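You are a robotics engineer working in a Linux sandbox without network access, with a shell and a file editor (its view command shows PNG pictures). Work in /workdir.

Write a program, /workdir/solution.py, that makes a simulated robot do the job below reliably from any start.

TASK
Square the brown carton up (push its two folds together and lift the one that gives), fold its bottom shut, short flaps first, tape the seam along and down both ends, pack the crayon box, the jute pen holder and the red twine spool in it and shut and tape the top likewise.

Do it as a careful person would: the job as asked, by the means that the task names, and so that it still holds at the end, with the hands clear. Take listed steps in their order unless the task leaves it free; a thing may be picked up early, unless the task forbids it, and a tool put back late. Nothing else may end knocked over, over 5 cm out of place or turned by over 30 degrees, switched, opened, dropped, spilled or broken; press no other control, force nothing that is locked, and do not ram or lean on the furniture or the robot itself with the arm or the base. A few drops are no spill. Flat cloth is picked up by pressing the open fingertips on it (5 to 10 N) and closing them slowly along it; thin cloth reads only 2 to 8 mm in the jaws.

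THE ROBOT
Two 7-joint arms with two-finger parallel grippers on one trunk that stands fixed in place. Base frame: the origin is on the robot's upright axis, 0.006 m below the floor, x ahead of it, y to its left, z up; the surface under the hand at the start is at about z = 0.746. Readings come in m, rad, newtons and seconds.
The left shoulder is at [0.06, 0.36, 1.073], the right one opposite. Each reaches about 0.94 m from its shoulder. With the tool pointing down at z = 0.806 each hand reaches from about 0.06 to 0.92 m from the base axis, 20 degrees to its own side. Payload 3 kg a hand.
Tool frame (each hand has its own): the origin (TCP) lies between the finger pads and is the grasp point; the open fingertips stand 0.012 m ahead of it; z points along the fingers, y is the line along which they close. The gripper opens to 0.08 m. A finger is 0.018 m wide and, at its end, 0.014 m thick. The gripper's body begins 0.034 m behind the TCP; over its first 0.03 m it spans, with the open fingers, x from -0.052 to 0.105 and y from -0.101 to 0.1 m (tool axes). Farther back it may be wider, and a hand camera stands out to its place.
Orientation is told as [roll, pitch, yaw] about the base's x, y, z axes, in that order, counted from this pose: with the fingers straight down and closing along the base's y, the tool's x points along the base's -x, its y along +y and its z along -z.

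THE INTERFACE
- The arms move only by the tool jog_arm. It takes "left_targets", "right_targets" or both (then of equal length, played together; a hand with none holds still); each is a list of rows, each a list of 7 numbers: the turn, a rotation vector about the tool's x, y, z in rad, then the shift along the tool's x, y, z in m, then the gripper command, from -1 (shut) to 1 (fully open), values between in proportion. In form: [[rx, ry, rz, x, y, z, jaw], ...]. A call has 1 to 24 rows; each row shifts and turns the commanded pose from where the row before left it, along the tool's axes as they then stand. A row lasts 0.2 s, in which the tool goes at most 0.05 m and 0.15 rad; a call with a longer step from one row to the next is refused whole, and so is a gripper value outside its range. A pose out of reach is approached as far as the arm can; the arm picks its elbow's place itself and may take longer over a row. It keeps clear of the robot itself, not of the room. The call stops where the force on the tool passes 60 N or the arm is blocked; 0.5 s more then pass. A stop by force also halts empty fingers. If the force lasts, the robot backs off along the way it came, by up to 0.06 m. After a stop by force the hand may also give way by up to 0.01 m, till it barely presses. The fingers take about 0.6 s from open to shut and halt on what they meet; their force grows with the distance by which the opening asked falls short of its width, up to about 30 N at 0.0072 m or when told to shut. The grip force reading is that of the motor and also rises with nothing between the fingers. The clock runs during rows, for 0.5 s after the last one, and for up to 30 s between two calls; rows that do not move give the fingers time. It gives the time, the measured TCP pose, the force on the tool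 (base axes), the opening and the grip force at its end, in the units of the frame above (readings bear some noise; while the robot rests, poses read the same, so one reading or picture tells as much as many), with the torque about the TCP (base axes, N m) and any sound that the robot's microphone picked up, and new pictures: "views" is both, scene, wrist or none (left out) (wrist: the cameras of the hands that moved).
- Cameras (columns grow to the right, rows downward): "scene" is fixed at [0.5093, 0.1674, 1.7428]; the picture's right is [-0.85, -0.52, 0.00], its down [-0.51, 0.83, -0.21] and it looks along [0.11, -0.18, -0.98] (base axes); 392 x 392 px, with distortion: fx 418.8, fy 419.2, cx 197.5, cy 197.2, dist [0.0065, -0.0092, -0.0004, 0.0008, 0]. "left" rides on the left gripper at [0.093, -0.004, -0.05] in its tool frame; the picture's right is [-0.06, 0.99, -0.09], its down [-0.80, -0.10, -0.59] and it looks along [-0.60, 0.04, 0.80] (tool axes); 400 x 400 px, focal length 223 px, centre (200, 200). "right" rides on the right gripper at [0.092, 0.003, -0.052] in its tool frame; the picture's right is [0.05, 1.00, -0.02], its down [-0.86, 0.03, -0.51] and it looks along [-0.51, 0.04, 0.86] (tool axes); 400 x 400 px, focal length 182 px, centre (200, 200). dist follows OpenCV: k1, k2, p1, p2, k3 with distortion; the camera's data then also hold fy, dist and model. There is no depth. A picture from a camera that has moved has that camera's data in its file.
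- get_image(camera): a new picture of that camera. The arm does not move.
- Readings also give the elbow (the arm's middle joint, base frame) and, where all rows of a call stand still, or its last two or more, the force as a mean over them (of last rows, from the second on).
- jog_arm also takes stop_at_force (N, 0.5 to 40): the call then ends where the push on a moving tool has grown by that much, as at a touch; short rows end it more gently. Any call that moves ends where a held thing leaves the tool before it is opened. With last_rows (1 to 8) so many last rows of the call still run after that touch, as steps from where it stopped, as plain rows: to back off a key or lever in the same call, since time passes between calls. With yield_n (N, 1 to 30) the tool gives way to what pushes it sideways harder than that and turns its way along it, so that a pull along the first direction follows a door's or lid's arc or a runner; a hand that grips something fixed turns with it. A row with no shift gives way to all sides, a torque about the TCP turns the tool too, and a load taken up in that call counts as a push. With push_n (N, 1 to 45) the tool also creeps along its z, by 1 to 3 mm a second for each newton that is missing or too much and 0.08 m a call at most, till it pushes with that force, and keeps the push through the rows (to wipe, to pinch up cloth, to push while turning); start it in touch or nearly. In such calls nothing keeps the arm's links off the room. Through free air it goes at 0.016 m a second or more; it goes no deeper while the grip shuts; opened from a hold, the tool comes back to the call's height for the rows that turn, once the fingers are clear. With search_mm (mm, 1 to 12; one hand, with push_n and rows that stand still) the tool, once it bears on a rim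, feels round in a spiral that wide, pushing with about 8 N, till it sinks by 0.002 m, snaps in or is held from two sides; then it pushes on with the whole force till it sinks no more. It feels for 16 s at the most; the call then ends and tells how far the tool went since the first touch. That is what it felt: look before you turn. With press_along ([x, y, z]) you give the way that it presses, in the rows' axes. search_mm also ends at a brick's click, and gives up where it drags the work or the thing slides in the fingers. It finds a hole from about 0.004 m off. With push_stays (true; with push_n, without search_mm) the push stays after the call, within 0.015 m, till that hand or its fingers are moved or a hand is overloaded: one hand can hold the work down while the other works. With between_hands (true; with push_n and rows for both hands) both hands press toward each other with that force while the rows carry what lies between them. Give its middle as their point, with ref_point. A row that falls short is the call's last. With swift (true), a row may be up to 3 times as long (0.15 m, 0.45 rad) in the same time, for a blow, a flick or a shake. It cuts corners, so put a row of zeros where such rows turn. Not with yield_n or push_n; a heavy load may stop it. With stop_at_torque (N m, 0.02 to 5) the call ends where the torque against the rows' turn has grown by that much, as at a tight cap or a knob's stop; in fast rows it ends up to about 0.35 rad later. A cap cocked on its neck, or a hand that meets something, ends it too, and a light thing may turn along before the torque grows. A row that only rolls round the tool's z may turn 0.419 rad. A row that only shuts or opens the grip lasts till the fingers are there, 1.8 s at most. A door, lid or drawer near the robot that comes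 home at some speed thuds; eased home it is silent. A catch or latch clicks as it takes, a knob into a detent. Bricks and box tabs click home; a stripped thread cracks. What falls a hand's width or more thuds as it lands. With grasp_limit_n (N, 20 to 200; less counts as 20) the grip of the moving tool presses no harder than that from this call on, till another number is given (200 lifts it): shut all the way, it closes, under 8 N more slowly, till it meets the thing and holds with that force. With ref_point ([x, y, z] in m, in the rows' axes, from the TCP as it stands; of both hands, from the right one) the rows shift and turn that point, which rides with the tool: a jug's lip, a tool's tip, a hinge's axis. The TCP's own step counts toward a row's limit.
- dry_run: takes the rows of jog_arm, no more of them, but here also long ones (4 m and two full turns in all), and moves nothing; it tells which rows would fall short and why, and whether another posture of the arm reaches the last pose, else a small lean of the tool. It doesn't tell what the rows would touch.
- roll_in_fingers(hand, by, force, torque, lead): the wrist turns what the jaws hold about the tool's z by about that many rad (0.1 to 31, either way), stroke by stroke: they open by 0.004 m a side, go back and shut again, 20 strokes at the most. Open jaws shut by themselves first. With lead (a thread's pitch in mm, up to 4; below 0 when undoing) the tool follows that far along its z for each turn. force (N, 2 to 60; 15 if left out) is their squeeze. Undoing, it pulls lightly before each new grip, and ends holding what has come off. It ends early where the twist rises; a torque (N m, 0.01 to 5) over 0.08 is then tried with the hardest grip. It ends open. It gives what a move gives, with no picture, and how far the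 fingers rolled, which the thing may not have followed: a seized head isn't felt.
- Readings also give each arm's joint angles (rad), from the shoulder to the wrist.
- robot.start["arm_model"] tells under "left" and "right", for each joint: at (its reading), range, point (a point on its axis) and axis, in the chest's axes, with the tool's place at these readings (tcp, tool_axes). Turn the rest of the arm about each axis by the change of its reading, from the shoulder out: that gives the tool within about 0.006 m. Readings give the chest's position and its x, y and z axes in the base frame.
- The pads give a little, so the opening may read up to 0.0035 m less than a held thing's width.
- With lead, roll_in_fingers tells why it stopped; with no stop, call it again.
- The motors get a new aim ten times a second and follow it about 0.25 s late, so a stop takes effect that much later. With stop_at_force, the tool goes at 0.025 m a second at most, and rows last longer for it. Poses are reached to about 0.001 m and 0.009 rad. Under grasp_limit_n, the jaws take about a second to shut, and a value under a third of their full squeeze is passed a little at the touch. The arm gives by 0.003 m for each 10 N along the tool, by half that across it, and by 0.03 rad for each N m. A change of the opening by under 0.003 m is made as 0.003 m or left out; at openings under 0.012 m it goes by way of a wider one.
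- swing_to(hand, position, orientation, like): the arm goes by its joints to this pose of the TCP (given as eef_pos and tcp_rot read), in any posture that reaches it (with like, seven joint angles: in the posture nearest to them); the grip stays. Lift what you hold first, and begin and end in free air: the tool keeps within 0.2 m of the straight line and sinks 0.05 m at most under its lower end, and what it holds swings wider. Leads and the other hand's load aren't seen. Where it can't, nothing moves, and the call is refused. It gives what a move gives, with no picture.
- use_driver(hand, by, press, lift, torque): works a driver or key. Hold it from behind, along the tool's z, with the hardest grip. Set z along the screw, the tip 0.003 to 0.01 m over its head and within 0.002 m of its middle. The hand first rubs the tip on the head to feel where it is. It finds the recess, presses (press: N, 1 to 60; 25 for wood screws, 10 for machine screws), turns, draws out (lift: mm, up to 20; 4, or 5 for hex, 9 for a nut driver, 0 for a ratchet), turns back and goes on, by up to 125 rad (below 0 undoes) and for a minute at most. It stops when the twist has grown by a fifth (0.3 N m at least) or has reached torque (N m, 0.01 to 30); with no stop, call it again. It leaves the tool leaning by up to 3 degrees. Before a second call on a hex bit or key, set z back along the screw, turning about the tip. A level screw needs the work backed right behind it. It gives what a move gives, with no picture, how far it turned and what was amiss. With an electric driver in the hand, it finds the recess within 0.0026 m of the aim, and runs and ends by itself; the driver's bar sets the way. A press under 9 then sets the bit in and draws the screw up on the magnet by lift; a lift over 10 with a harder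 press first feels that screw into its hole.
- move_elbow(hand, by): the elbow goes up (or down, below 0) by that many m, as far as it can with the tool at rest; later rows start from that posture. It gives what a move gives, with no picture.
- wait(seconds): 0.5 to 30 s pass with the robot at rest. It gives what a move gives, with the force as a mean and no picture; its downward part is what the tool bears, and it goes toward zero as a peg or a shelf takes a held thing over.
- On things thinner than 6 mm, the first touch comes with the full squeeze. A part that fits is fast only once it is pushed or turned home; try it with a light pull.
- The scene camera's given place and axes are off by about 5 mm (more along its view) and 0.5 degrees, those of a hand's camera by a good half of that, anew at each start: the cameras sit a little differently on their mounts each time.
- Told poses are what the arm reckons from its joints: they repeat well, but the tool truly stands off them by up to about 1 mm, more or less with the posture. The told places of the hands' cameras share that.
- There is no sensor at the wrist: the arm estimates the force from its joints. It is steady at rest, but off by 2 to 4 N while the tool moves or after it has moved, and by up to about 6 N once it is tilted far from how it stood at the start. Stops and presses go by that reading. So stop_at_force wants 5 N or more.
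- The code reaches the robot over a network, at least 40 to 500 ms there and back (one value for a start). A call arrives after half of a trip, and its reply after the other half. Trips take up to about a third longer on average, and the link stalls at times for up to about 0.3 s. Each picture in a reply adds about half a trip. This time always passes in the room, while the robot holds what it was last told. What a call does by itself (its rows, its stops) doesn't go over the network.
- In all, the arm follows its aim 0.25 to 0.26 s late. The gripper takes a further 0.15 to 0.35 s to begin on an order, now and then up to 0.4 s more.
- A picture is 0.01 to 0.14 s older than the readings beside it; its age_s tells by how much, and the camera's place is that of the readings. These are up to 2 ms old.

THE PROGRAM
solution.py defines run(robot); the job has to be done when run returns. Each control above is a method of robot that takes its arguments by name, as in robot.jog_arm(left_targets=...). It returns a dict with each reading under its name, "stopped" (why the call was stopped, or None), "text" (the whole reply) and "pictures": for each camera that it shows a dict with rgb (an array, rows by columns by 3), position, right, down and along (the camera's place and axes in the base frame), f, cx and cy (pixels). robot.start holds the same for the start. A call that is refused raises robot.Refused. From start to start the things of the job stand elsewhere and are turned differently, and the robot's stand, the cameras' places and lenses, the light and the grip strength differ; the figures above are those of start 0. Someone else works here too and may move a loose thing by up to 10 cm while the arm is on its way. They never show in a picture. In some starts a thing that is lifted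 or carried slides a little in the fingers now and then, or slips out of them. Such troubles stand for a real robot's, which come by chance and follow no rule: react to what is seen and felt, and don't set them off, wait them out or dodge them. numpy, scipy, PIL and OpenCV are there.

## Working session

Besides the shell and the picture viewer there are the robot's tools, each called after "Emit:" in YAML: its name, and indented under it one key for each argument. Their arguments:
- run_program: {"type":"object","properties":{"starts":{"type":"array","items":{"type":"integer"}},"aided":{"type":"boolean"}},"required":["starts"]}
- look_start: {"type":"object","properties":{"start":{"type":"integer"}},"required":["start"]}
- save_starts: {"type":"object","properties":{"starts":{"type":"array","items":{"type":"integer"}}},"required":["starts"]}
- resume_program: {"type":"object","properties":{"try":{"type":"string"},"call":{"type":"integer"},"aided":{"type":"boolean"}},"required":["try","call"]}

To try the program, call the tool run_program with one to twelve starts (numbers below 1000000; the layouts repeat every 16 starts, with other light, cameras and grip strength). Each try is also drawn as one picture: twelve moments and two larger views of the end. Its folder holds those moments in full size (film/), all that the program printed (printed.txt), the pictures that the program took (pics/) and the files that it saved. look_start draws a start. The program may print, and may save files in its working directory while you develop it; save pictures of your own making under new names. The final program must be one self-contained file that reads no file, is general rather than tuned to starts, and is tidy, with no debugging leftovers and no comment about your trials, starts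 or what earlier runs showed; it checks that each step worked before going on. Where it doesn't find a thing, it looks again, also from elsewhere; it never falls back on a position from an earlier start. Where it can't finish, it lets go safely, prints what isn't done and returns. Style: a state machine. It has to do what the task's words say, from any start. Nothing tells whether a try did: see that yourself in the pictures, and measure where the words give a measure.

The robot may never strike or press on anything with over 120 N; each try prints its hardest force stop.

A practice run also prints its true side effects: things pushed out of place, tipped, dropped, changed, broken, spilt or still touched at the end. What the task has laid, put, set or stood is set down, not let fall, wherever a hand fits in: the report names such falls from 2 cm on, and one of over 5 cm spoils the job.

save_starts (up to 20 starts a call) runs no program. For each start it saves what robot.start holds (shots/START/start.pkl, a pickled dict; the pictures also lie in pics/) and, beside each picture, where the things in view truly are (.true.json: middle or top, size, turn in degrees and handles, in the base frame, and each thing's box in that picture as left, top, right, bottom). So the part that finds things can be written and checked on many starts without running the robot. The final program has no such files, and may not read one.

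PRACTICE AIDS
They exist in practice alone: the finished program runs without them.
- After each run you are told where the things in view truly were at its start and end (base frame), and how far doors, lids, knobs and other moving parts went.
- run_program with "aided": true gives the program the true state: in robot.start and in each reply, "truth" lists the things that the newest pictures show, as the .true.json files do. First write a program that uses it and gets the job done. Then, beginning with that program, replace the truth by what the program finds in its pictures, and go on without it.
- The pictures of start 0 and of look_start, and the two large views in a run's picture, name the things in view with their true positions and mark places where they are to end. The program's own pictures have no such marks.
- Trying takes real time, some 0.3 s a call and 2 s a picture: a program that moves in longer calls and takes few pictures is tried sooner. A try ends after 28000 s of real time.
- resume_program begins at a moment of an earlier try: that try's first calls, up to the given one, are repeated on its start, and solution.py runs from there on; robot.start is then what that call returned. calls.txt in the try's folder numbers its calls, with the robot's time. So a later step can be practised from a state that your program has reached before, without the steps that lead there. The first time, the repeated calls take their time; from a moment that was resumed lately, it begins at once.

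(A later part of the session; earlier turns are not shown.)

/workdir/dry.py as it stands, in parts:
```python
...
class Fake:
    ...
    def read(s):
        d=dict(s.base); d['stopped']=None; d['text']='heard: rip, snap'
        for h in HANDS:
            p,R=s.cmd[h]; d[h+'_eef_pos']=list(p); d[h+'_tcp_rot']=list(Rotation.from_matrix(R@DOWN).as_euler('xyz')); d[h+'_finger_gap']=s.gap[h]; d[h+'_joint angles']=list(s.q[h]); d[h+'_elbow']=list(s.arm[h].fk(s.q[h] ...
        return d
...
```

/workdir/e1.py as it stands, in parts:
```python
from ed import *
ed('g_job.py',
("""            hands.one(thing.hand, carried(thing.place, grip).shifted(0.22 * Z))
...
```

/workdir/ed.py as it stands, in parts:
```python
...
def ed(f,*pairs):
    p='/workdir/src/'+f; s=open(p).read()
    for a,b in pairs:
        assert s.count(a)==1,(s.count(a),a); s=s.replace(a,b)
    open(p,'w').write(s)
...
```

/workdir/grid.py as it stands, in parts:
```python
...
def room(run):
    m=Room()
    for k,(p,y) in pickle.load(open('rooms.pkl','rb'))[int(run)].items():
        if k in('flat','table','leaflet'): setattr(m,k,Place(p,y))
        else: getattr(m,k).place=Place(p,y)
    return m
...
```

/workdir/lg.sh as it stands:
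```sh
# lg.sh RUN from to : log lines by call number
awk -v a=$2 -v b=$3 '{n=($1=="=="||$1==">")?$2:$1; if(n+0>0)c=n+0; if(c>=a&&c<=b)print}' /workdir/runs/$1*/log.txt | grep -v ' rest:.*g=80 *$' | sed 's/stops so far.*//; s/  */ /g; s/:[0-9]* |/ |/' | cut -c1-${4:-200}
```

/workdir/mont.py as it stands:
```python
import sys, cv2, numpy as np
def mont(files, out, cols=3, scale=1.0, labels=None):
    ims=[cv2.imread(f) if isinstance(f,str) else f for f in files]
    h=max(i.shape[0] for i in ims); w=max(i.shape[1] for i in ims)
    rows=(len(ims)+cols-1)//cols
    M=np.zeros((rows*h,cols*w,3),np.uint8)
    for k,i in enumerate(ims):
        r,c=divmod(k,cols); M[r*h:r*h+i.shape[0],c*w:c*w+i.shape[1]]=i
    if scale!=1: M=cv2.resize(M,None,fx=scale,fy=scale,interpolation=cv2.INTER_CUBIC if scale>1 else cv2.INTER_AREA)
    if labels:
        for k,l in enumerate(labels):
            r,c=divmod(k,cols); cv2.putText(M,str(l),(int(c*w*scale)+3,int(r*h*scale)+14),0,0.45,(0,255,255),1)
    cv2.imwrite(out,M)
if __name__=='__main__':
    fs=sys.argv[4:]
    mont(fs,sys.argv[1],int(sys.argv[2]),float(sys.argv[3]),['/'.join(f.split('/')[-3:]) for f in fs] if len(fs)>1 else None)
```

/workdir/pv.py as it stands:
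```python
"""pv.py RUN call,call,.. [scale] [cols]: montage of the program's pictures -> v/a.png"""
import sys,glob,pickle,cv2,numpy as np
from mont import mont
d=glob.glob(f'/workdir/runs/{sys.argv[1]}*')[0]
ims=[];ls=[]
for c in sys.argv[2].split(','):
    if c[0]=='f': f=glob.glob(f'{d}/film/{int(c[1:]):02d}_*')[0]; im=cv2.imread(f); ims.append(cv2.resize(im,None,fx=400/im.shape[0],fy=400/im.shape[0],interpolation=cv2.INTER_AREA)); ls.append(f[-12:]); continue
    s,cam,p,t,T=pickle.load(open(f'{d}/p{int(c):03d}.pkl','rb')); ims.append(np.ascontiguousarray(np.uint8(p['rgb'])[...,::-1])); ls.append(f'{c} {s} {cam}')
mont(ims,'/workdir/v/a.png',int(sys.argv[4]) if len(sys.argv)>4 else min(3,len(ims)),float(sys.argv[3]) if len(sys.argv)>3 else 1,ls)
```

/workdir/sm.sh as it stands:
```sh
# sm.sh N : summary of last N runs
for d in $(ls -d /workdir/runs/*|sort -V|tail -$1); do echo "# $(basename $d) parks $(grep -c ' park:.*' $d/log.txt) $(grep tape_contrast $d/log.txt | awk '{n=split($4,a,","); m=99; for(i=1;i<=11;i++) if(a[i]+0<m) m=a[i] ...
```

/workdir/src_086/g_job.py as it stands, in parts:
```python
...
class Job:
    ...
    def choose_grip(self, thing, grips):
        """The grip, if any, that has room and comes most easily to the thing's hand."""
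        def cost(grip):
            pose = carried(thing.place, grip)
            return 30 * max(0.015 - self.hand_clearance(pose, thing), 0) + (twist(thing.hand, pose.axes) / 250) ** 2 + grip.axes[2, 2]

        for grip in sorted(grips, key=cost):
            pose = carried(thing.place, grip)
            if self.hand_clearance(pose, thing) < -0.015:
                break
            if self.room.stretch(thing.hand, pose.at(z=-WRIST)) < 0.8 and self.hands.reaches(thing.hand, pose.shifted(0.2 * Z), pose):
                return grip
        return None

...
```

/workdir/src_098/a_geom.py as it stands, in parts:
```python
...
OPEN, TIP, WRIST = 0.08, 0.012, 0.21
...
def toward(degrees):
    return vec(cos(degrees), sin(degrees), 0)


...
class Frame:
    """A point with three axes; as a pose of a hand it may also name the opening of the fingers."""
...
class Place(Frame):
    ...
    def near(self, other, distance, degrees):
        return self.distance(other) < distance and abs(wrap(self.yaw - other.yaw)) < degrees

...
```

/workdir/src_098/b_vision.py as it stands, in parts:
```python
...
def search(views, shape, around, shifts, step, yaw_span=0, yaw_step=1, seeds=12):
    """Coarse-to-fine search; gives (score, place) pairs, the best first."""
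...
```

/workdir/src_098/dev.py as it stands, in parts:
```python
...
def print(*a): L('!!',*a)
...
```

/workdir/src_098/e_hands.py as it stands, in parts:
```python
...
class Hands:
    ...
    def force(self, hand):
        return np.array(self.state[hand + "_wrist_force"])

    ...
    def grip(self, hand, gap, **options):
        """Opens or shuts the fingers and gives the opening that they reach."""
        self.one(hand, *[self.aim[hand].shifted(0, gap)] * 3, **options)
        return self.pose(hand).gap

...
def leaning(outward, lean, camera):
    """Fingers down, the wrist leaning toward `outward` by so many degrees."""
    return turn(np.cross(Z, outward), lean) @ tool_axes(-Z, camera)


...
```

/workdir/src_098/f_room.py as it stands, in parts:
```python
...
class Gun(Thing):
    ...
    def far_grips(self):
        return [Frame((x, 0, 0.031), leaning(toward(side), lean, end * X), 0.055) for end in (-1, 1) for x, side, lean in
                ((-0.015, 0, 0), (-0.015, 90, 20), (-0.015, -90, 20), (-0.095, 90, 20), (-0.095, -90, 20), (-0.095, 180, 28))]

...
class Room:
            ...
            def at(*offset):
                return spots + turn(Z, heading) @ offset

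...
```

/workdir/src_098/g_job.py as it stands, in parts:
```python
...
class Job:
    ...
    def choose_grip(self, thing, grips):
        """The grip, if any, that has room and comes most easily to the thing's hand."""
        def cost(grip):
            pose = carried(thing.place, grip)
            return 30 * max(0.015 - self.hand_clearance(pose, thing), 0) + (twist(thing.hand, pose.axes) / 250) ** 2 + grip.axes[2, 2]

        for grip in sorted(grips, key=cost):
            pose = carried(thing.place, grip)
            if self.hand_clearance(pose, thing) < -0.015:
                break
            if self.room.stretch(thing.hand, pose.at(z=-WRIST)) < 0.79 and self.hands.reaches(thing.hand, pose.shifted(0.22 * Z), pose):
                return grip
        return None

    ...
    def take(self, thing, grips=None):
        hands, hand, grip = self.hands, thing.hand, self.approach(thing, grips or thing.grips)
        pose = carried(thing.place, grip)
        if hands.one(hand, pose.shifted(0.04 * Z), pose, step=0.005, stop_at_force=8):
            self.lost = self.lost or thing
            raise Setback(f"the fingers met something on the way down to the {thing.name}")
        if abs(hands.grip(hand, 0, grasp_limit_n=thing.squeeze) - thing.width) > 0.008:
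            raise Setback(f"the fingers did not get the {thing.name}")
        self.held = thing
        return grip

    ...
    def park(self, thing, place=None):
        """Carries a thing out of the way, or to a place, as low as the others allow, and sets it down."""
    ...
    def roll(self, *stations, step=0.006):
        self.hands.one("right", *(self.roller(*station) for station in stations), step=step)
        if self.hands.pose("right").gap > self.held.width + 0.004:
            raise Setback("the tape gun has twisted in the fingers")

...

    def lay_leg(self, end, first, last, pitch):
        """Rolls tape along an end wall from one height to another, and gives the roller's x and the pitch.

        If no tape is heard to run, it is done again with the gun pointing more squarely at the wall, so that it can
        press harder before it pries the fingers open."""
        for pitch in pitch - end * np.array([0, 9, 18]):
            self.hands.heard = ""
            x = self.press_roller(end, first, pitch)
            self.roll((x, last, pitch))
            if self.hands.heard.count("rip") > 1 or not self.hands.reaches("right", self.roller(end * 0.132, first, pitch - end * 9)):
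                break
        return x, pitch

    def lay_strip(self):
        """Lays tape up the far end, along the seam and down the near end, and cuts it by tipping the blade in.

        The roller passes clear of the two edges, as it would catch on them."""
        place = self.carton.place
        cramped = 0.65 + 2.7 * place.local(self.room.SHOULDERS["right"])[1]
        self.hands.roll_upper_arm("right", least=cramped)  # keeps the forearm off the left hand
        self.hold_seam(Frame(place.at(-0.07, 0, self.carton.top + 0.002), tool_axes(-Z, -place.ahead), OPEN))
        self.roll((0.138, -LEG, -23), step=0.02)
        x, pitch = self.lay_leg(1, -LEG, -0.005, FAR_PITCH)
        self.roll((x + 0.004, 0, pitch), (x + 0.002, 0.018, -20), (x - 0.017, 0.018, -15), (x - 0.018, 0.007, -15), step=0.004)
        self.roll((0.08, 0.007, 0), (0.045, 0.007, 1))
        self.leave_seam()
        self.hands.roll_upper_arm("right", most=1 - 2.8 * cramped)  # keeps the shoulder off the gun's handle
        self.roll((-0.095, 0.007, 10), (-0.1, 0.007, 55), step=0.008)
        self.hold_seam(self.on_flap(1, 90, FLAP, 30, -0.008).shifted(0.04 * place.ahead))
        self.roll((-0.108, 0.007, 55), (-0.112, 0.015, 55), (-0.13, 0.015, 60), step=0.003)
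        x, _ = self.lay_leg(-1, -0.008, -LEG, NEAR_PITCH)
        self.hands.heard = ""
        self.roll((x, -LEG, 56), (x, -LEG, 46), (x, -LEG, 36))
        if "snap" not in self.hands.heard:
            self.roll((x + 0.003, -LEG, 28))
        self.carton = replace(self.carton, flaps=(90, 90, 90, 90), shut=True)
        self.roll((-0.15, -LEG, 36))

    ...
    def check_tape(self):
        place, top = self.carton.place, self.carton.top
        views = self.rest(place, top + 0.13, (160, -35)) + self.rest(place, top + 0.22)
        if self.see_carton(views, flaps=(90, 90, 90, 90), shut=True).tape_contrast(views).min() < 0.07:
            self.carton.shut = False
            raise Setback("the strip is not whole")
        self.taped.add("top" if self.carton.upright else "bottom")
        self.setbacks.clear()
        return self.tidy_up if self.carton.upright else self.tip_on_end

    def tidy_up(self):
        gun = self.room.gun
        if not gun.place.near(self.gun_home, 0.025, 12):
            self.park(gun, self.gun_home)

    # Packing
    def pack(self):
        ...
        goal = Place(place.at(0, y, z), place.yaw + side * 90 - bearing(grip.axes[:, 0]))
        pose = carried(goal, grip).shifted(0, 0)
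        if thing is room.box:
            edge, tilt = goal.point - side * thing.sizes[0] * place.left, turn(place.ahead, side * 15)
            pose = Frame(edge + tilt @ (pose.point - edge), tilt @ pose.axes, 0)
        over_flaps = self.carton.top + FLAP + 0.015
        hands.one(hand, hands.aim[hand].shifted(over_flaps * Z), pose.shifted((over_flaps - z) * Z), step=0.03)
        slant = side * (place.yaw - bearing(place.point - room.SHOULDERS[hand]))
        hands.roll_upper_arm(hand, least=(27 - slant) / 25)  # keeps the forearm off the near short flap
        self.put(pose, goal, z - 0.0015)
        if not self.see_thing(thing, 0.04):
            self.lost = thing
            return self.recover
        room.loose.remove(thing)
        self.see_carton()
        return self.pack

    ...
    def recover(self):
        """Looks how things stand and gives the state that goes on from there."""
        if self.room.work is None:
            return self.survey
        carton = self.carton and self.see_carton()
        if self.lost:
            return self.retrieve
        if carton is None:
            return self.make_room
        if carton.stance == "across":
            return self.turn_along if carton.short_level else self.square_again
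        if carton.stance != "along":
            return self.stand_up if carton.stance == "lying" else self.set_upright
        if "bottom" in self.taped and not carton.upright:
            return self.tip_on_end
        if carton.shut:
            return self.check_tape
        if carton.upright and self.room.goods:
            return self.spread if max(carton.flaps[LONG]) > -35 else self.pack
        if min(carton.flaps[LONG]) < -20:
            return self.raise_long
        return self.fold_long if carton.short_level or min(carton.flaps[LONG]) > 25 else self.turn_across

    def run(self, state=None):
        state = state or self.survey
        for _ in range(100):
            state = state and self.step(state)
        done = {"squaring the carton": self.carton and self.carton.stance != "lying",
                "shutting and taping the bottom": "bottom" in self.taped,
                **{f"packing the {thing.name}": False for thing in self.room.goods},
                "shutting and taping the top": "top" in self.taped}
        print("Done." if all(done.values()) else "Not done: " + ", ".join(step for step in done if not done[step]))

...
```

```bash
cd /workdir && bash lg.sh 098_start83 374 422 150 | grep -E "left the|take|set_right|put|hunt|park|dry|retrace|let_go" | head -24; echo; bash lg.sh 098_start82 380 412 150 | grep -E "lay_strip|lay_leg|red_share|hold_seam|snap| tape " 
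```

```text
 374 tape | r 571,-278,1092 e=-113,-34,46 r=71 F=2,-2,2 g=0 thud row 18 (right hand): the held thing left the tool; the comma 
!! tape: stopped in row 18 (right hand): the held thing left the tool; the commanded pose is now the measured one
 375 let_go | l 540,249,968 F=-1,2,3 g=60 
 376 let_go | r 571,-278,1092 F=3,-2,1 g=0 
 > 395 hunt FlippedGun 870,-350,737/-142.1
 404 take | r 877,-349,769 F=1,1,2 g=55 
 405 take | r 877,-349,769 F=1,1,0 g=34 
 406 retrace | r 877,-349,769 F=2,1,0 g=55 
 407 retrace | r 885,-344,819 F=0,0,-1 g=55 
 408 retrace | r 881,-342,898 F=0,1,0 g=55 
 409 retrace | r 881,-341,988 F=0,0,-1 g=55 
 410 let_go | l 350,270,1080 F=-1,1,2 g=80 
 411 let_go | r 881,-341,995 F=1,-1,-3 g=55 
 > 421 hunt FlippedGun 873,-355,737/-143.4

 383 lay_leg | r 803,-18,966 e=1,-3,2 r=1 F=9,-2,-7 g=22 T=-0.74 rip 
 385 lay_strip | r 731,-13,1017 F=4,-1,-4 g=22 T=0.10 
 386 lay_strip | r 634,-6,1033 e=0,-1,2 r=0 F=5,-2,-5 g=22 T=0.05 rip 
 389 lay_strip | r 333,15,987 F=5,0,-4 g=22 T=0.27 snap, rip 
 390 hold_seam | l 597,6,924 F=-1,-2,0 g=60 
 391 hold_seam | l 597,6,862 e=1,0,7 r=0 F=-5,1,15 g=59 
 392 lay_strip | r 292,18,983 F=5,-2,-4 g=22 T=0.29 
 402 lay_leg | r 290,18,910 e=-2,-1,2 r=1 F=0,-2,-3 g=22 T=0.66 rip 
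 403 lay_strip | r 362,13,969 e=-2,-2,2 r=2 F=-4,-1,-4 g=22 T=0.89 snap 
 404 lay_strip | r 333,15,969 F=6,-2,-6 g=22 T=0.27 
 407 tape | r 524,-434,1046 F=1,0,-4 g=22 T=-0.01 
```

```bash
cd /workdir && bash lg.sh 098_start136 136 160 170 | grep -E "fitted|==|!!"; bash lg.sh 098_start136 378 392 200 | grep -vE "find|polish"; grep -E "^38[0-6] " runs/098_start136/joints.txt | sed 's/^\([0-9]*\) \[[^]]*\] \[[^]]*\]/\1/'; python3 pv.py 098_start82 420,421 1.5 2
```

```text
 > 144 fitted 0.50 across 503,-334,732/-0.4 (126, 126, 0, 3) skew 2 moved 0,-3
!! fold_short: the short flaps do not stay level
== 146 recover t=281 
 > 151 fitted 0.51 across 504,-332,732/-1.9 (156, 126, 0, 3) skew 3 moved 0,2
== 151 square_again t=284 
 379 approach | r 503,-923,804 F=0,0,1 g=72 
 381 take | r 504,-924,754 F=-1,0,1 g=72 
 382 take | r 504,-924,754 F=0,1,1 g=50 
 384 pack | r 504,-364,974 F=0,0,-1 g=50 
 385 put | r 505,-364,797 F=0,0,-1 g=50 
 386 put | r 510,-361,784 e=5,2,8 r=1 F=-2,1,-1 g=50 row 8 (right hand): the arm was blocked (forearm on somethin the right forearm leant on something, up to 68 N
!! pack: stopped in row 8 (right hand): the arm was blocked (forearm on something outside); the commanded pose is now the measured one
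 387 retrace | r 504,-364,797 F=0,0,-2 g=50 the right forearm leant on something, up to 15 N
 388 retrace | r 506,-362,975 F=1,-1,-2 g=50 
 389 retrace | r 506,-421,972 F=0,-1,0 g=50 
 391 retrace | r 505,-921,754 F=0,2,4 g=50 
 392 retrace | r 505,-921,753 F=-1,1,0 g=73 
381 [-1.728, 1.428, 1.126, 1.436, -1.264, 1.0, -3.625] [0.0842, -0.6861, 1.0829]
382 [-1.728, 1.429, 1.126, 1.435, -1.264, 1.002, -3.634] [0.0842, -0.6861, 1.0829]
383 [-1.908, 0.463, 1.922, 2.506, -1.03, 1.065, -1.072] [0.0951, -0.495, 1.3682]
384 [-1.768, 0.356, 1.932, 2.461, -0.881, 1.107, -0.857] [0.119, -0.4559, 1.3789]
385 [-2.1, -0.52, 2.274, 2.536, -0.11, 0.344, -1.258] [0.217, -0.216, 1.321]
386 [-2.155, -0.553, 2.335, 2.519, -0.079, 0.298, -1.269] [0.2278, -0.214, 1.3119]
```

View /workdir/v/a.png

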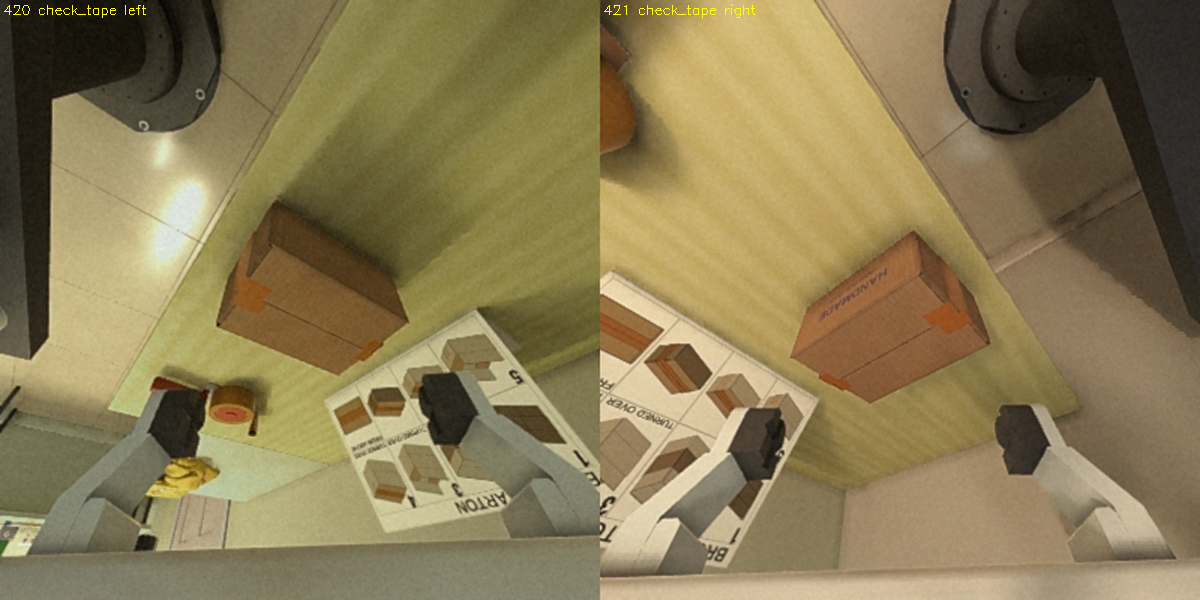

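```bash
cd /workdir && cat > topf.py <<'E'
import glob,re,sys
for d in sorted(sum([glob.glob(f'runs/{p}*') for p in sys.argv[1:]],[])):
    L=[l for l in open(d+'/log.txt').read().splitlines() if not l.startswith('  >')]; o=[]
    for i,l in enumerate(L):
        if ' leave_seam' in l and ' lay_strip' in L[i-1] and ' lay_strip' in L[i-2] and 'lay_leg' in L[i-3] and ' lay_strip' in L[i+1]:
            g=lambda l:(re.search(r'F=\S*,(\S+)',l).group(1),(re.search(r'T=(\S+)',l) or [0,'?'])[1])
            o.append(f"{g(L[i-3])[1]} | "+' '.join('%s/%s'%g(x) for x in (L[i-2],L[i-1],L[i+1])))
    print(d[5:],' || '.join(o))
E
python3 topf.py 092 098; grep -H "leant on" runs/0[89]*/log.txt | sed 's/log.txt//; s/|.*the \(right\|left\)/ \1/' | cut -c1-110 | head
```

```text
092_start104 -0.25 | 4/1.16 5/0.48 10/0.11 || -0.38 | 7/0.94 5/0.48 12/0.16 || -0.44 | 6/0.89 7/0.51 13/-0.03 || -0.34 | 6/0.97 6/0.64 10/0.11
092_start120 -0.44 | 3/0.65 2/0.39 5/0.26 || -0.49 | 3/0.86 4/0.29 5/0.36
092_start61 -0.71 | 5/0.42 6/0.11 7/-0.06 || -0.74 | 4/0.46 5/0.21 4/0.05
092_start62 -1.27 | 3/-0.10 4/-0.39 5/-0.64 || -1.22 | 2/-0.16 4/-0.31 2/-0.40
092_start65 -0.31 | 4/0.83 5/0.45 4/0.38 || -0.52 | 5/0.67 4/0.44 5/0.38
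092_start66 -1.05 | 7/0.72 10/0.09 7/-0.21 || -0.85 | 5/0.86 7/0.35 8/-0.16
092_start68 
092_start74 -1.12 | -1/0.16 1/-0.20 1/-0.41 || -1.07 | -2/0.10 -2/-0.23 -2/-0.34
092_start75 -0.89 | 9/0.74 10/0.20 9/-0.00 || -0.78 | 7/0.64 8/0.30 8/0.07
092_start77 -0.77 | 3/0.44 5/0.14 4/0.13
092_start79 -0.96 | 4/0.67 5/0.24 6/0.09 || -0.70 | 3/0.60 3/0.22 2/0.04
092_start80 -0.98 | 6/0.38 3/-0.14 3/-0.19 || -1.10 | 1/0.15 2/-0.06 2/-0.30
098_start136 -0.81 | 7/0.74 6/0.30 -2/0.03 || -0.66 | 6/0.66 7/0.27 -1/0.30
098_start81 -0.90 | 8/0.30 6/-0.07 -2/-0.23 || -1.15 | 3/0.44 5/-0.02 -3/-0.16
098_start82 -0.43 | 3/0.38 2/0.23 -1/-0.08 || -0.74 | -4/0.10 -5/0.05 -4/0.27 || -0.66 | 0/0.34 0/0.20 -2/-0.02
098_start83 -0.54 | 6/0.72 5/0.52 0/0.18 || -0.51 | 4/0.64 5/0.36 0/0.23
098_start84 -0.63 | 2/0.25 -1/0.15 -4/-0.19 || -0.93 | 2/0.49 2/0.24 -4/-0.43
098_start85 -0.77 | 6/0.84 5/0.48 -3/-0.10 || -0.84 | 3/0.86 3/0.30 -4/-0.12
098_start86 -1.36 | 4/0.17 2/-0.22 -2/-0.50 || -1.16 | 7/0.15 6/-0.20 1/-0.60
098_start87 -0.73 | -2/0.25 -2/0.10 -5/0.33 || -0.90 | 2/0.55 4/0.08 -2/0.01
098_start90 -0.97 | 5/0.50 6/0.18 0/-0.51 || -0.90 | 4/0.40 4/0.06 0/-0.12
098_start91 -0.92 | 6/0.53 2/0.17 -2/0.16 || -0.94 | 8/0.47 6/0.23 0/-0.25
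098_start92 -0.65 | 12/0.48 14/0.63 5/-0.22 || -0.64 | 6/0.63 5/0.40 4/-0.07
098_start93 -0.88 | 5/0.16 6/-0.01 2/-0.30 || -1.32 | 5/0.10 7/-0.06 1/-0.31
runs/082_start56/:  254 take:1169  right forearm leant on something, up to 8 N
runs/082_start56/:!! pack: the right forearm leant on something, up to 8 N
runs/082_start56/:  255 retrace:544  right forearm leant on something, up to 8 N
runs/082_start56/:  272 take:1169  right forearm leant on something, up to 7 N
runs/082_start56/:!! pack: the right forearm leant on something, up to 7 N
runs/082_start56/:  273 retrace:544  right forearm leant on something, up to 6 N
runs/082_start56/:  290 take:1169  right forearm leant on something, up to 5 N
runs/082_start56/:!! pack: the right forearm leant on something, up to 5 N
runs/082_start56/:  291 retrace:544  right forearm leant on something, up to 5 N
runs/082_start56/:  308 take:1169  right forearm leant on something, up to 7 N
```

```bash
cd /workdir && python3 - <<'E'
from ed import *
ed('g_job.py',
('''        if abs(hands.grip(hand, 0, grasp_limit_n=thing.squeeze) - thing.width) > 0.008:
''','''        excess = hands.grip(hand, 0, grasp_limit_n=thing.squeeze) - thing.width
        if not -0.008 < excess < 0.008 + 0.03 * abs(grip.axes[2, 1]):  # a slanting grip is wider
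'''),
('''    def lay_leg(self,''','''    def land_roller(self, x, pitch):
        """Lowers the roller onto the seam until it presses firmly, and gives its height."""
        idle = self.hands.force("right")[2]
        for z in np.linspace(0.007, 0.001, 5):
            self.roll((x, z, pitch), step=0.004)
            if self.hands.force("right")[2] - idle > 5.5:
                break
        return z

    def lay_leg(self,'''),
('''        self.roll((x + 0.004, 0, pitch), (x + 0.002, 0.018, -20), (x - 0.017, 0.018, -15), (x - 0.018, 0.007, -15), step=0.004)
        self.roll((0.08, 0.007, 0), (0.045, 0.007, 1))
''','''        self.roll((x + 0.004, 0, pitch), (x + 0.002, 0.018, -20), (x - 0.017, 0.018, -15), step=0.004)
        z = self.land_roller(x - 0.018, -15)
        self.roll((0.08, z, 0), (0.045, z, 1))
'''),
('''        self.roll((-0.095, 0.007, 10), (-0.1, 0.007, 55), step=0.008)''','''        self.roll((-0.095, z, 10), (-0.1, 0.0035 + z / 2, 55), step=0.008)'''),
('''        self.roll((-0.108, 0.007, 55), (-0.112''','''        self.roll((-0.108, 0.0035 + z / 2, 55), (-0.112'''),
('''least=(27 - slant) / 25)''','''least=(27 - slant) / 25, most=1.15)'''),
('''        return self.tidy_up if self.carton.upright else self.tip_on_end
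''','''        return self.retrieve if self.lost else self.tidy_up if self.carton.upright else self.tip_on_end
'''),
('''        self.taped.add("top" if self.carton.upright else "bottom")
''','''        self.taped.add(self.carton.side)
'''),
('''        if self.lost:
            return self.retrieve
        if carton is None:
            return self.make_room
''','''        if carton and carton.shut and carton.side not in self.taped:
            return self.check_tape
        if self.lost:
            return self.retrieve
        if carton is None:
            return self.make_room
'''),
('''        if "bottom" in self.taped and not carton.upright:
            return self.tip_on_end
        if carton.shut:
            return self.check_tape
''','''        if carton.shut:
            return self.tidy_up if carton.upright else self.tip_on_end
'''),
('''                "shutting and taping the top": "top" in self.taped}''','''                "shutting and taping the top": "top" in self.taped,
                "putting the tape gun back": self.gun_home is None or self.gun_at_home()}'''),
('''    def tidy_up(self):
        gun = self.room.gun
        if not gun.place.near(self.gun_home, 0.025, 12):
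            self.park(gun, self.gun_home)
''','''    def gun_at_home(self):
        return self.lost is not self.room.gun and self.room.gun.place.near(self.gun_home, 0.025, 12)

    def tidy_up(self):
        if not self.gun_at_home():
            self.park(self.room.gun, self.gun_home)
'''))
E
sed -n 1,118p src/d_carton.py
```

```text
HALF_LENGTH, HALF_WIDTH, FLAP, BOARD = 0.112, 0.077, 0.076, 0.0035
SHORT_HINGE, LONG_HINGE = 0.049, 0.053
WALLS = [(X, HALF_LENGTH, HALF_WIDTH, SHORT_HINGE), (-X, HALF_LENGTH, HALF_WIDTH, SHORT_HINGE),
         (Y, HALF_WIDTH, HALF_LENGTH, LONG_HINGE), (-Y, HALF_WIDTH, HALF_LENGTH, LONG_HINGE)]
SHORT, LONG = slice(0, 2), slice(2, 4)

# How the carton may stand: the way of its seam, and the way that the end which is being worked on faces.
STANCES = {"lying": (Y, -X), "across": (Y, Z), "along": (X, Z), "on end": (-Z, X)}


@dataclass
class Carton:
    """The opened carton. Flap angles are in degrees, 0 straight and 90 shut, in the order of WALLS."""

    place: Place
    stance: str
    flaps: tuple = (0, 0, 0, 0)
    upright: bool = False
    skew: float = 0.0
    shut: bool = False

    @property
    def middle(self):
        if self.stance in ("lying", "on end"):
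            return BOARD / 2 + (HALF_WIDTH if self.stance == "lying" else HALF_LENGTH)
        return LONG_HINGE + (BOARD / 2 if self.upright else FLAP)

    @property
    def top(self):
        return self.middle + LONG_HINGE + BOARD / 2

    @property
    def short_level(self):
        return 72 < min(self.flaps[SHORT]) < 120

    def panels(self):
        """The corners of the four flaps and then of the four walls, in the frame of the place."""
        flaps, walls = [], []
        for (normal, reach, half, hinge), angle in zip(WALLS, self.flaps):
            side, crease = np.cross(Z, normal), normal * (reach + 0.001) + Z * hinge
            tip = crease + FLAP * (Z * cos(angle) - normal * sin(angle))
            foot = crease - Z * (hinge + LONG_HINGE + (0 if self.upright else FLAP))
            for group, end, span in ((flaps, tip, side * (half - 0.002)), (walls, foot, side * (half + 0.001))):
                group.append([crease - span, end - span, end + span, crease + span])
        seam, end = STANCES[self.stance]
        corners = np.array(flaps + walls) @ tool_axes(end, seam).T + Z * self.middle
        across = np.cross(end, seam)
        return corners + (corners @ across)[..., None] * (across * (cos(self.skew) - 1) + seam * sin(self.skew))

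    def distance(self, points):
        """How far points are from the nearest wall or flap."""
        panels = self.panels()
        offsets = self.place.local(points)[..., None, :] - panels[:, 0]
        for side in (panels[:, 1] - panels[:, 0], panels[:, 3] - panels[:, 0]):
            offsets -= side * np.clip((offsets * side).sum(-1) / (side * side).sum(-1), 0, 1)[..., None]
        return np.linalg.norm(offsets, axis=-1).min(-1)

    def hull(self):
        return self.place.world(self.panels().reshape(-1, 3))

    def catches(self, point):
        """Whether what falls at this point goes into the carton, maybe down a spread flap."""
        return self.upright and (np.abs(self.place.local(point)[:2]) < (HALF_LENGTH, HALF_WIDTH + 0.06)).all()

    def shape(self, views, only=range(8), spacing=0.015):
        """For each view, the edges that it can see."""
        panels = self.panels()
        probes = np.vstack([edges(panels[i], spacing, closed=i >= 4 and abs(self.flaps[i - 4]) > 25) for i in only])
        base, u, v = panels[:, 0], panels[:, 1] - panels[:, 0], panels[:, 3] - panels[:, 0]
        inverse = np.linalg.inv(np.stack([u, v, np.cross(u, v)], 1))
        start = (probes[None, :, :3] - base[:, None]) @ inverse
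        shapes = []
        for view in views:
            rays = self.place.local(view.origin) - probes[:, :3]
            rays = (rays / np.linalg.norm(rays, axis=1, keepdims=True)) @ inverse
            length = -start[..., 2:] / (rays[..., 2:] + 1e-9)
            inside = (np.abs((start + rays * length)[..., :2] - 0.5) < 0.52).all(-1)
            shapes.append(probes[~(inside & (length[..., 0] > 0.008)).any(0)])
        return shapes

    def tape_contrast(self, views):
        """How much more orange the seam's line is than the board beside it, from down one end to down the other."""
        line = [(vec(x, 0, self.top), Z) for x in np.linspace(-0.1, 0.1, 11)]
        line += [(vec(end * (HALF_LENGTH + 0.002), 0, self.top - down), end * X) for end in (-1, 1) for down in (0.018, 0.032)]
        across = np.outer((-0.008, 0.008, -0.045, 0.045), Y)
        contrast = np.zeros((len(line), len(views)))
        for (i, (point, normal)), (j, view) in product(enumerate(line), enumerate(views)):
            if unit(self.place.local(view.origin) - point) @ normal > 0.2:
                red, _, blue = view.sample(view.rgb, view.pixels(self.place.world(point + across))).T
                orange = np.log(np.maximum(red - blue, 0) + 10)
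                contrast[i, j] = orange[:2].min() - orange[2:].mean()
        return contrast.max(1)

    def with_flap(self, index, angle):
        return replace(self, flaps=tuple(angle if i == index else old for i, old in enumerate(self.flaps)))

    def fitted(self, views):
        """The carton in this stance as the views show it, and how well they do."""
        near = square_grid(0.12, 0.12, 0.012)
        carton = replace(self, place=search(views, self.shape(views), self.place, near, 0.012, 42, 6)[0][1])
        for _ in range(2):
            if carton.stance == "lying":
                carton = max((replace(carton, skew=skew) for skew in range(-74, 76, 2)),
                             key=lambda c: match(views, c.shape(views), c.place, 1)[0])
            elif carton.stance != "on end":
                for i in () if carton.shut else (2, 3, 0, 1):
                    carton = max((carton.with_flap(i, angle) for angle in (range(-30, 166, 3) if i < 2 else range(-99, 106, 3))),
                                 key=lambda c: match(views, c.shape(views, [i], 0.008), c.place, 1)[0]
                                 + 0.08 * (abs(c.flaps[i] - self.flaps[i]) < 25))
                carton = max((replace(carton, skew=skew, place=carton.place.moved(yaw=yaw))
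                              for skew in range(-8, 9) for yaw in np.arange(-3, 3.1, 0.75)),
                             key=lambda c: match(views, c.shape(views), c.place)[0])
            score, place = search(views, carton.shape(views), carton.place, square_grid(0.02, 0.02, 0.004),
                                  0.004, 6, 2, seeds=3)[0]
            carton = replace(carton, place=place)
        return score, carton
```

```bash
cd /workdir && python3 - <<'E'
from ed import *
ed('d_carton.py',('''    @property
    def short_level(self):''','''    @property
    def side(self):
        return "top" if self.upright else "bottom"

    @property
    def short_level(self):'''))
E
ls runs/098_start83/s3[78]*; ls runs/098_start82/s3[456]*; ls runs/098_start136/s3[67]*; python3 build.py from=runs/098_start83/s376_recover.pkl
```

```text
runs/098_start83/s376_recover.pkl
runs/098_start83/s381_retrieve.pkl
runs/098_start82/s344_fold_long.pkl
runs/098_start82/s353_tape.pkl
runs/098_start136/s364_spread.pkl
runs/098_start136/s372_pack.pkl
runs/098_start83/s376_recover.pkl
```

Emit:
resume_program:
  try: "098_start83"
  call: 376
  aided: true

```text
start 83: the program ran to its end; ended at 916 s after 75 calls; force stops 0; side effects: none; picture: runs/099_start83/film.png
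truly, at the start (base frame, m): brown carton middle [0.631, 0.188, 0.739], turned -56.0 degrees; crayon box middle [0.754, 0.366, 0.748], turned -105.0 degrees; brown carton inside top [0.592, 0.161, 0.815], turned -56.0 degrees; jute pen holder middle [0.522, 0.391, 0.77], turned -63.0 degrees; red twine spool middle [0.594, 0.473, 0.758], turned 173.0 degrees; brown carton back bottom flap middle [0.64, 0.012, 0.748], turned to 0.0 degrees (shut 90.0, open 0.0); brown carton back wall middle [0.715, 0.064, 0.748], turned to 178.0 degrees (shut 90.0, open 0.0); brown carton back top flap middle [0.791, 0.116, 0.748], turned to 0.0 degrees (shut 90.0, open 0.0); brown carton front bottom flap middle [0.555, 0.136, 0.739], turned to 0.0 degrees (shut 90.0, open 0.0); red tape gun middle [0.72, -0.248, 0.766], turned -38.0 degrees; brown carton left bottom flap middle [0.539, 0.167, 0.745], turned to 0.0 degrees (shut 90.0, open 0.0); brown carton left wall middle [0.611, 0.217, 0.745], turned to 2.0 degrees (shut 90.0, open 0.0); carton leaflet middle [0.999, -0.005, 0.869], turned -78.0 degrees; brown carton front top flap middle [0.706, 0.239, 0.739], turned to 0.0 degrees (shut 90.0, open 0.0); brown carton left top flap middle [0.683, 0.266, 0.745], turned to 0.0 degrees (shut 90.0, open 0.0)
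truly, at the end (base frame, m): brown carton middle [0.59, 0.082, 0.792], turned -8.0 degrees; red tape gun middle [0.85, -0.38, 0.764], turned -146.0 degrees; brown carton left top flap middle [0.51, 0.017, 0.84], turned to 91.0 degrees (shut 90.0, open 0.0); brown carton left wall middle [0.472, 0.021, 0.792], turned to 87.5 degrees (shut 90.0, open 0.0); brown carton front top flap middle [0.585, 0.044, 0.845], turned to 90.4 degrees (shut 90.0, open 0.0); brown carton back top flap middle [0.58, -0.033, 0.845], turned to 90.3 degrees (shut 90.0, open 0.0)
truly, parts that move: brown carton back bottom flap turns from 90 (shut) to 0 (open) degrees: 0 at the start, -2.2 to 90.4 on the way, 90 at the end; brown carton back wall turns from 90 (shut) to 0 (open) degrees: 178 at the start, 84.6 to 178 on the way, 92.5 at the end; brown carton back top flap turns from 90 (shut) to 0 (open) degrees: 0 at the start, -96.8 to 90.4 on the way, 90.3 at the end; brown carton front bottom flap turns from 90 (shut) to 0 (open) degrees: 0 at the start, -2.4 to 90.3 on the way, 90 at the end; brown carton left bottom flap turns from 90 (shut) to 0 (open) degrees: 0 at the start, 0 to 164.8 on the way, 89.7 at the end; brown carton left wall turns from 90 (shut) to 0 (open) degrees: 2 at the start, 2 to 95.4 on the way, 87.5 at the end; brown carton front top flap turns from 90 (shut) to 0 (open) degrees: 0 at the start, -96.4 to 90.4 on the way, 90.4 at the end; brown carton left top flap turns from 90 (shut) to 0 (open) degrees: 0 at the start, 0 to 172 on the way, 91 at the end
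```

```bash
cd /workdir && bash sm.sh 1; bash lg.sh 099 376 600 130 | grep -E "take|set_right|put|hunt|park|==|dry" | head -40
```

```text
# 099_start83 parks 0 [391: 31 35,35 28,26] snaps 0
    406 !! retrieve: the tape gun is out of reach
    420 !! retrieve: the tape gun is out of reach
    434 !! retrieve: the tape gun is out of reach
    448 !! retrieve: the tape gun is out of reach
    451 !! Not done: putting the tape gun back
== 376 recover t=794 BB=90 FB=90 LB=90 BT=90 FT=90 LT=91 LW=88 carton:590,82,792/-8/t90 wall:575,-71,792/0 gun:818,-359,764/-141/t
== 381 check_tape t=801 BB=90 FB=90 LB=90 BT=90 FT=90 LT=91 LW=88
== 391 retrieve t=820 BB=90 FB=90 LB=90 BT=90 FT=90 LT=91 RT=92 LW=88 gun:821,-360,764/-141/t176
 > 405 hunt FlippedGun 875,-355,737/-143.0
== 409 recover t=854 BB=90 FB=90 LB=90 BT=90 FT=90 LT=91 RT=92 LW=88 gun:833,-369,764/-143/t175
== 414 retrieve t=860 BB=90 FB=90 LB=90 BT=90 FT=90 LT=91 RT=92 LW=88
 > 419 hunt FlippedGun 881,-357,737/-144.4
== 423 recover t=875 BB=90 FB=90 LB=90 BT=90 FT=90 LT=91 RT=92 LW=88 gun:839,-373,764/-144/t175
== 428 retrieve t=880 BB=90 FB=90 LB=90 BT=90 FT=90 LT=91 RT=92 LW=88
 > 433 hunt FlippedGun 887,-365,737/-145.3
== 437 recover t=895 BB=90 FB=90 LB=90 BT=90 FT=90 LT=91 RT=92 LW=88 gun:844,-375,764/-145/t176
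== 442 retrieve t=901 BB=90 FB=90 LB=90 BT=90 FT=90 LT=91 RT=92 LW=88
 > 447 hunt FlippedGun 892,-371,737/-145.8
!! Not done: putting the tape gun back
== end 451 BB=90 FB=90 LB=90 BT=90 FT=90 LT=91 RT=92 LW=88 gun:850,-381,764/-146/t175
```

```bash
cd /workdir && python3 - <<'E'
from ed import *
ed('g_job.py',
('''        if carton and carton.shut and carton.side not in self.taped:
            return self.check_tape
        if self.lost:
            return self.retrieve
''','''        unchecked = carton and carton.shut and carton.side not in self.taped
        if self.lost and not (unchecked and self.setbacks["retrieve"] > 1):
            return self.retrieve
        if unchecked:
            return self.check_tape
'''),
('pose.at(z=-WRIST)) < 0.79 and','pose.at(z=-WRIST)) < 0.8 and'))
ed('f_room.py',('''Frame((x, 0, 0.031), leaning(toward(side)''','''Frame((x, 0, 0.033), leaning(toward(side)'''),
('((-0.015, 0, 0), (-0.015, 90, 20), (-0.015, -90, 20), (-0.095, 90, 20), (-0.095, -90, 20), (-0.095, 180, 28))','((-0.02, 0, 0), (-0.02, 90, 28), (-0.02, -90, 28), (-0.095, 90, 28), (-0.095, -90, 28), (-0.095, 180, 28))'))
E
python3 build.py from=runs/098_start83/s376_recover.pkl
```

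```text
runs/098_start83/s376_recover.pkl
```

Emit:
resume_program:
  try: "098_start83"
  call: 376
  aided: true

```text
start 83: the program ran to its end; ended at 1004 s after 114 calls; force stops 0; side effects: none; picture: runs/100_start83/film.png
truly, at the start (base frame, m): brown carton middle [0.631, 0.188, 0.739], turned -56.0 degrees; crayon box middle [0.754, 0.366, 0.748], turned -105.0 degrees; brown carton inside top [0.592, 0.161, 0.815], turned -56.0 degrees; jute pen holder middle [0.522, 0.391, 0.77], turned -63.0 degrees; red twine spool middle [0.594, 0.473, 0.758], turned 173.0 degrees; brown carton back bottom flap middle [0.64, 0.012, 0.748], turned to 0.0 degrees (shut 90.0, open 0.0); brown carton back wall middle [0.715, 0.064, 0.748], turned to 178.0 degrees (shut 90.0, open 0.0); brown carton back top flap middle [0.791, 0.116, 0.748], turned to 0.0 degrees (shut 90.0, open 0.0); brown carton front bottom flap middle [0.555, 0.136, 0.739], turned to 0.0 degrees (shut 90.0, open 0.0); red tape gun middle [0.72, -0.248, 0.766], turned -38.0 degrees; brown carton left bottom flap middle [0.539, 0.167, 0.745], turned to 0.0 degrees (shut 90.0, open 0.0); brown carton left wall middle [0.611, 0.217, 0.745], turned to 2.0 degrees (shut 90.0, open 0.0); carton leaflet middle [0.999, -0.005, 0.869], turned -78.0 degrees; brown carton front top flap middle [0.706, 0.239, 0.739], turned to 0.0 degrees (shut 90.0, open 0.0); brown carton left top flap middle [0.683, 0.266, 0.745], turned to 0.0 degrees (shut 90.0, open 0.0)
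truly, at the end (base frame, m): brown carton middle [0.59, 0.082, 0.792], turned -8.0 degrees; red tape gun middle [0.72, -0.251, 0.766], turned -38.0 degrees; brown carton back top flap middle [0.58, -0.033, 0.845], turned to 90.3 degrees (shut 90.0, open 0.0); brown carton back wall middle [0.575, -0.071, 0.792], turned to 92.5 degrees (shut 90.0, open 0.0); brown carton right wall middle [0.693, -0.01, 0.792], turned to 87.5 degrees (shut 90.0, open 0.0); brown carton front top flap middle [0.585, 0.044, 0.845], turned to 90.4 degrees (shut 90.0, open 0.0); brown carton left top flap middle [0.51, 0.017, 0.84], turned to 91.0 degrees (shut 90.0, open 0.0); brown carton left wall middle [0.472, 0.021, 0.792], turned to 87.5 degrees (shut 90.0, open 0.0); carton leaflet middle [0.999, -0.005, 0.869], turned -78.0 degrees
truly, parts that move: brown carton back bottom flap turns from 90 (shut) to 0 (open) degrees: 0 at the start, 0 to 0 on the way, 0 at the end; brown carton back wall turns from 90 (shut) to 0 (open) degrees: 178 at the start, 92.5 to 178 on the way, 92.5 at the end; brown carton back top flap turns from 90 (shut) to 0 (open) degrees: 0 at the start, 0 to 90.3 on the way, 90.3 at the end; brown carton front bottom flap turns from 90 (shut) to 0 (open) degrees: 0 at the start, 0 to 90 on the way, 90 at the end; brown carton left bottom flap turns from 90 (shut) to 0 (open) degrees: 0 at the start, 0 to 0 on the way, 0 at the end; brown carton left wall turns from 90 (shut) to 0 (open) degrees: 2 at the start, 2 to 87.5 on the way, 87.5 at the end; brown carton front top flap turns from 90 (shut) to 0 (open) degrees: 0 at the start, 0 to 90.4 on the way, 90.4 at the end; brown carton left top flap turns from 90 (shut) to 0 (open) degrees: 0 at the start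, 0 to 91 on the way, 91 at the end
```

```bash
cd /workdir && bash sm.sh 1; bash lg.sh 100 376 600 130 | grep -E "take|set_right|put|hunt|park|dry" | head -40
```

```text
# 100_start83 parks 1 [475: 33 41,36 28,27] snaps 0
    490 !! Done.
 > 395 hunt FlippedGun 869,-349,737/-142.5
 404 take | r 889,-339,771 F=1,1,1 g=55 
 405 take | r 888,-339,772 F=0,1,4 g=30 
 406 put | r 810,-294,790 F=1,2,0 g=26 T=0.31 gun:754,-323,772/-142/t170
 407 put | r 812,-294,782 e=2,0,14 r=1 F=0,1,3 g=26 row 6 (right hand): changed by as much as was asked; the com 
 408 put | r 810,-294,782 F=0,1,2 g=40 gun:756,-327,764/-143/t176
 409 put | r 798,-279,1014 e=-3,1,-1 r=1 F=0,1,0 g=40 
 > 414 hunt FlippedGun 798,-316,737/-143.0
 423 take | r 814,-303,770 F=-1,1,1 g=55 
 424 take | r 814,-303,771 F=0,1,1 g=22 T=-0.02 
 425 put | r 738,-255,790 F=1,-1,-4 g=22 T=-0.07 gun:680,-278,774/-143/t176
 426 put | r 738,-254,774 e=0,1,6 r=0 F=0,0,-1 g=22 T=0.11 row 8 (right hand): changed by as much as was asked; the com gun:679,-2
 427 put | r 738,-254,775 F=1,0,1 g=36 
 428 put | r 737,-255,975 F=1,0,-1 g=36 
 > 433 hunt FlippedGun 723,-268,737/-143.0
 443 take | r 794,-213,761 F=0,0,2 g=59 
 444 take | r 794,-213,761 F=0,0,2 g=22 T=0.07 
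 446 set_right | r 577,-378,1051 F=0,1,-5 g=22 T=0.01 gun:534,-389,921/-142/t109
 448 set_right | r 666,-293,816 F=-1,2,1 g=22 T=0.04 gun:789,-345,793/-30/t11
 449 put | r 663,-292,786 F=-1,0,1 g=22 T=0.20 gun:787,-344,778/-30/t5
 450 put | r 662,-291,765 F=0,0,1 g=22 T=-0.04 gun:787,-344,766/-30
 451 put | r 663,-291,764 F=0,0,0 g=36 
 452 put | r 662,-292,964 F=1,1,0 g=36 
 > 457 hunt Gun 743,-338,737/-30.0
 484 take | r 750,-341,766 F=1,0,3 g=59 
 485 take | r 749,-341,766 F=-1,0,1 g=22 T=0.04 
 486 park | r 683,-244,852 F=1,-2,-3 g=22 T=-0.04 gun:720,-251,851/-37
 487 put | r 683,-244,786 F=0,0,-3 g=22 T=-0.02 gun:720,-251,786/-38
 488 put | r 684,-244,766 F=0,0,2 g=22 T=-0.16 gun:721,-251,766/-38
 489 put | r 683,-243,766 F=0,1,1 g=36 
 490 put | r 683,-244,964 F=0,0,0 g=36 
```

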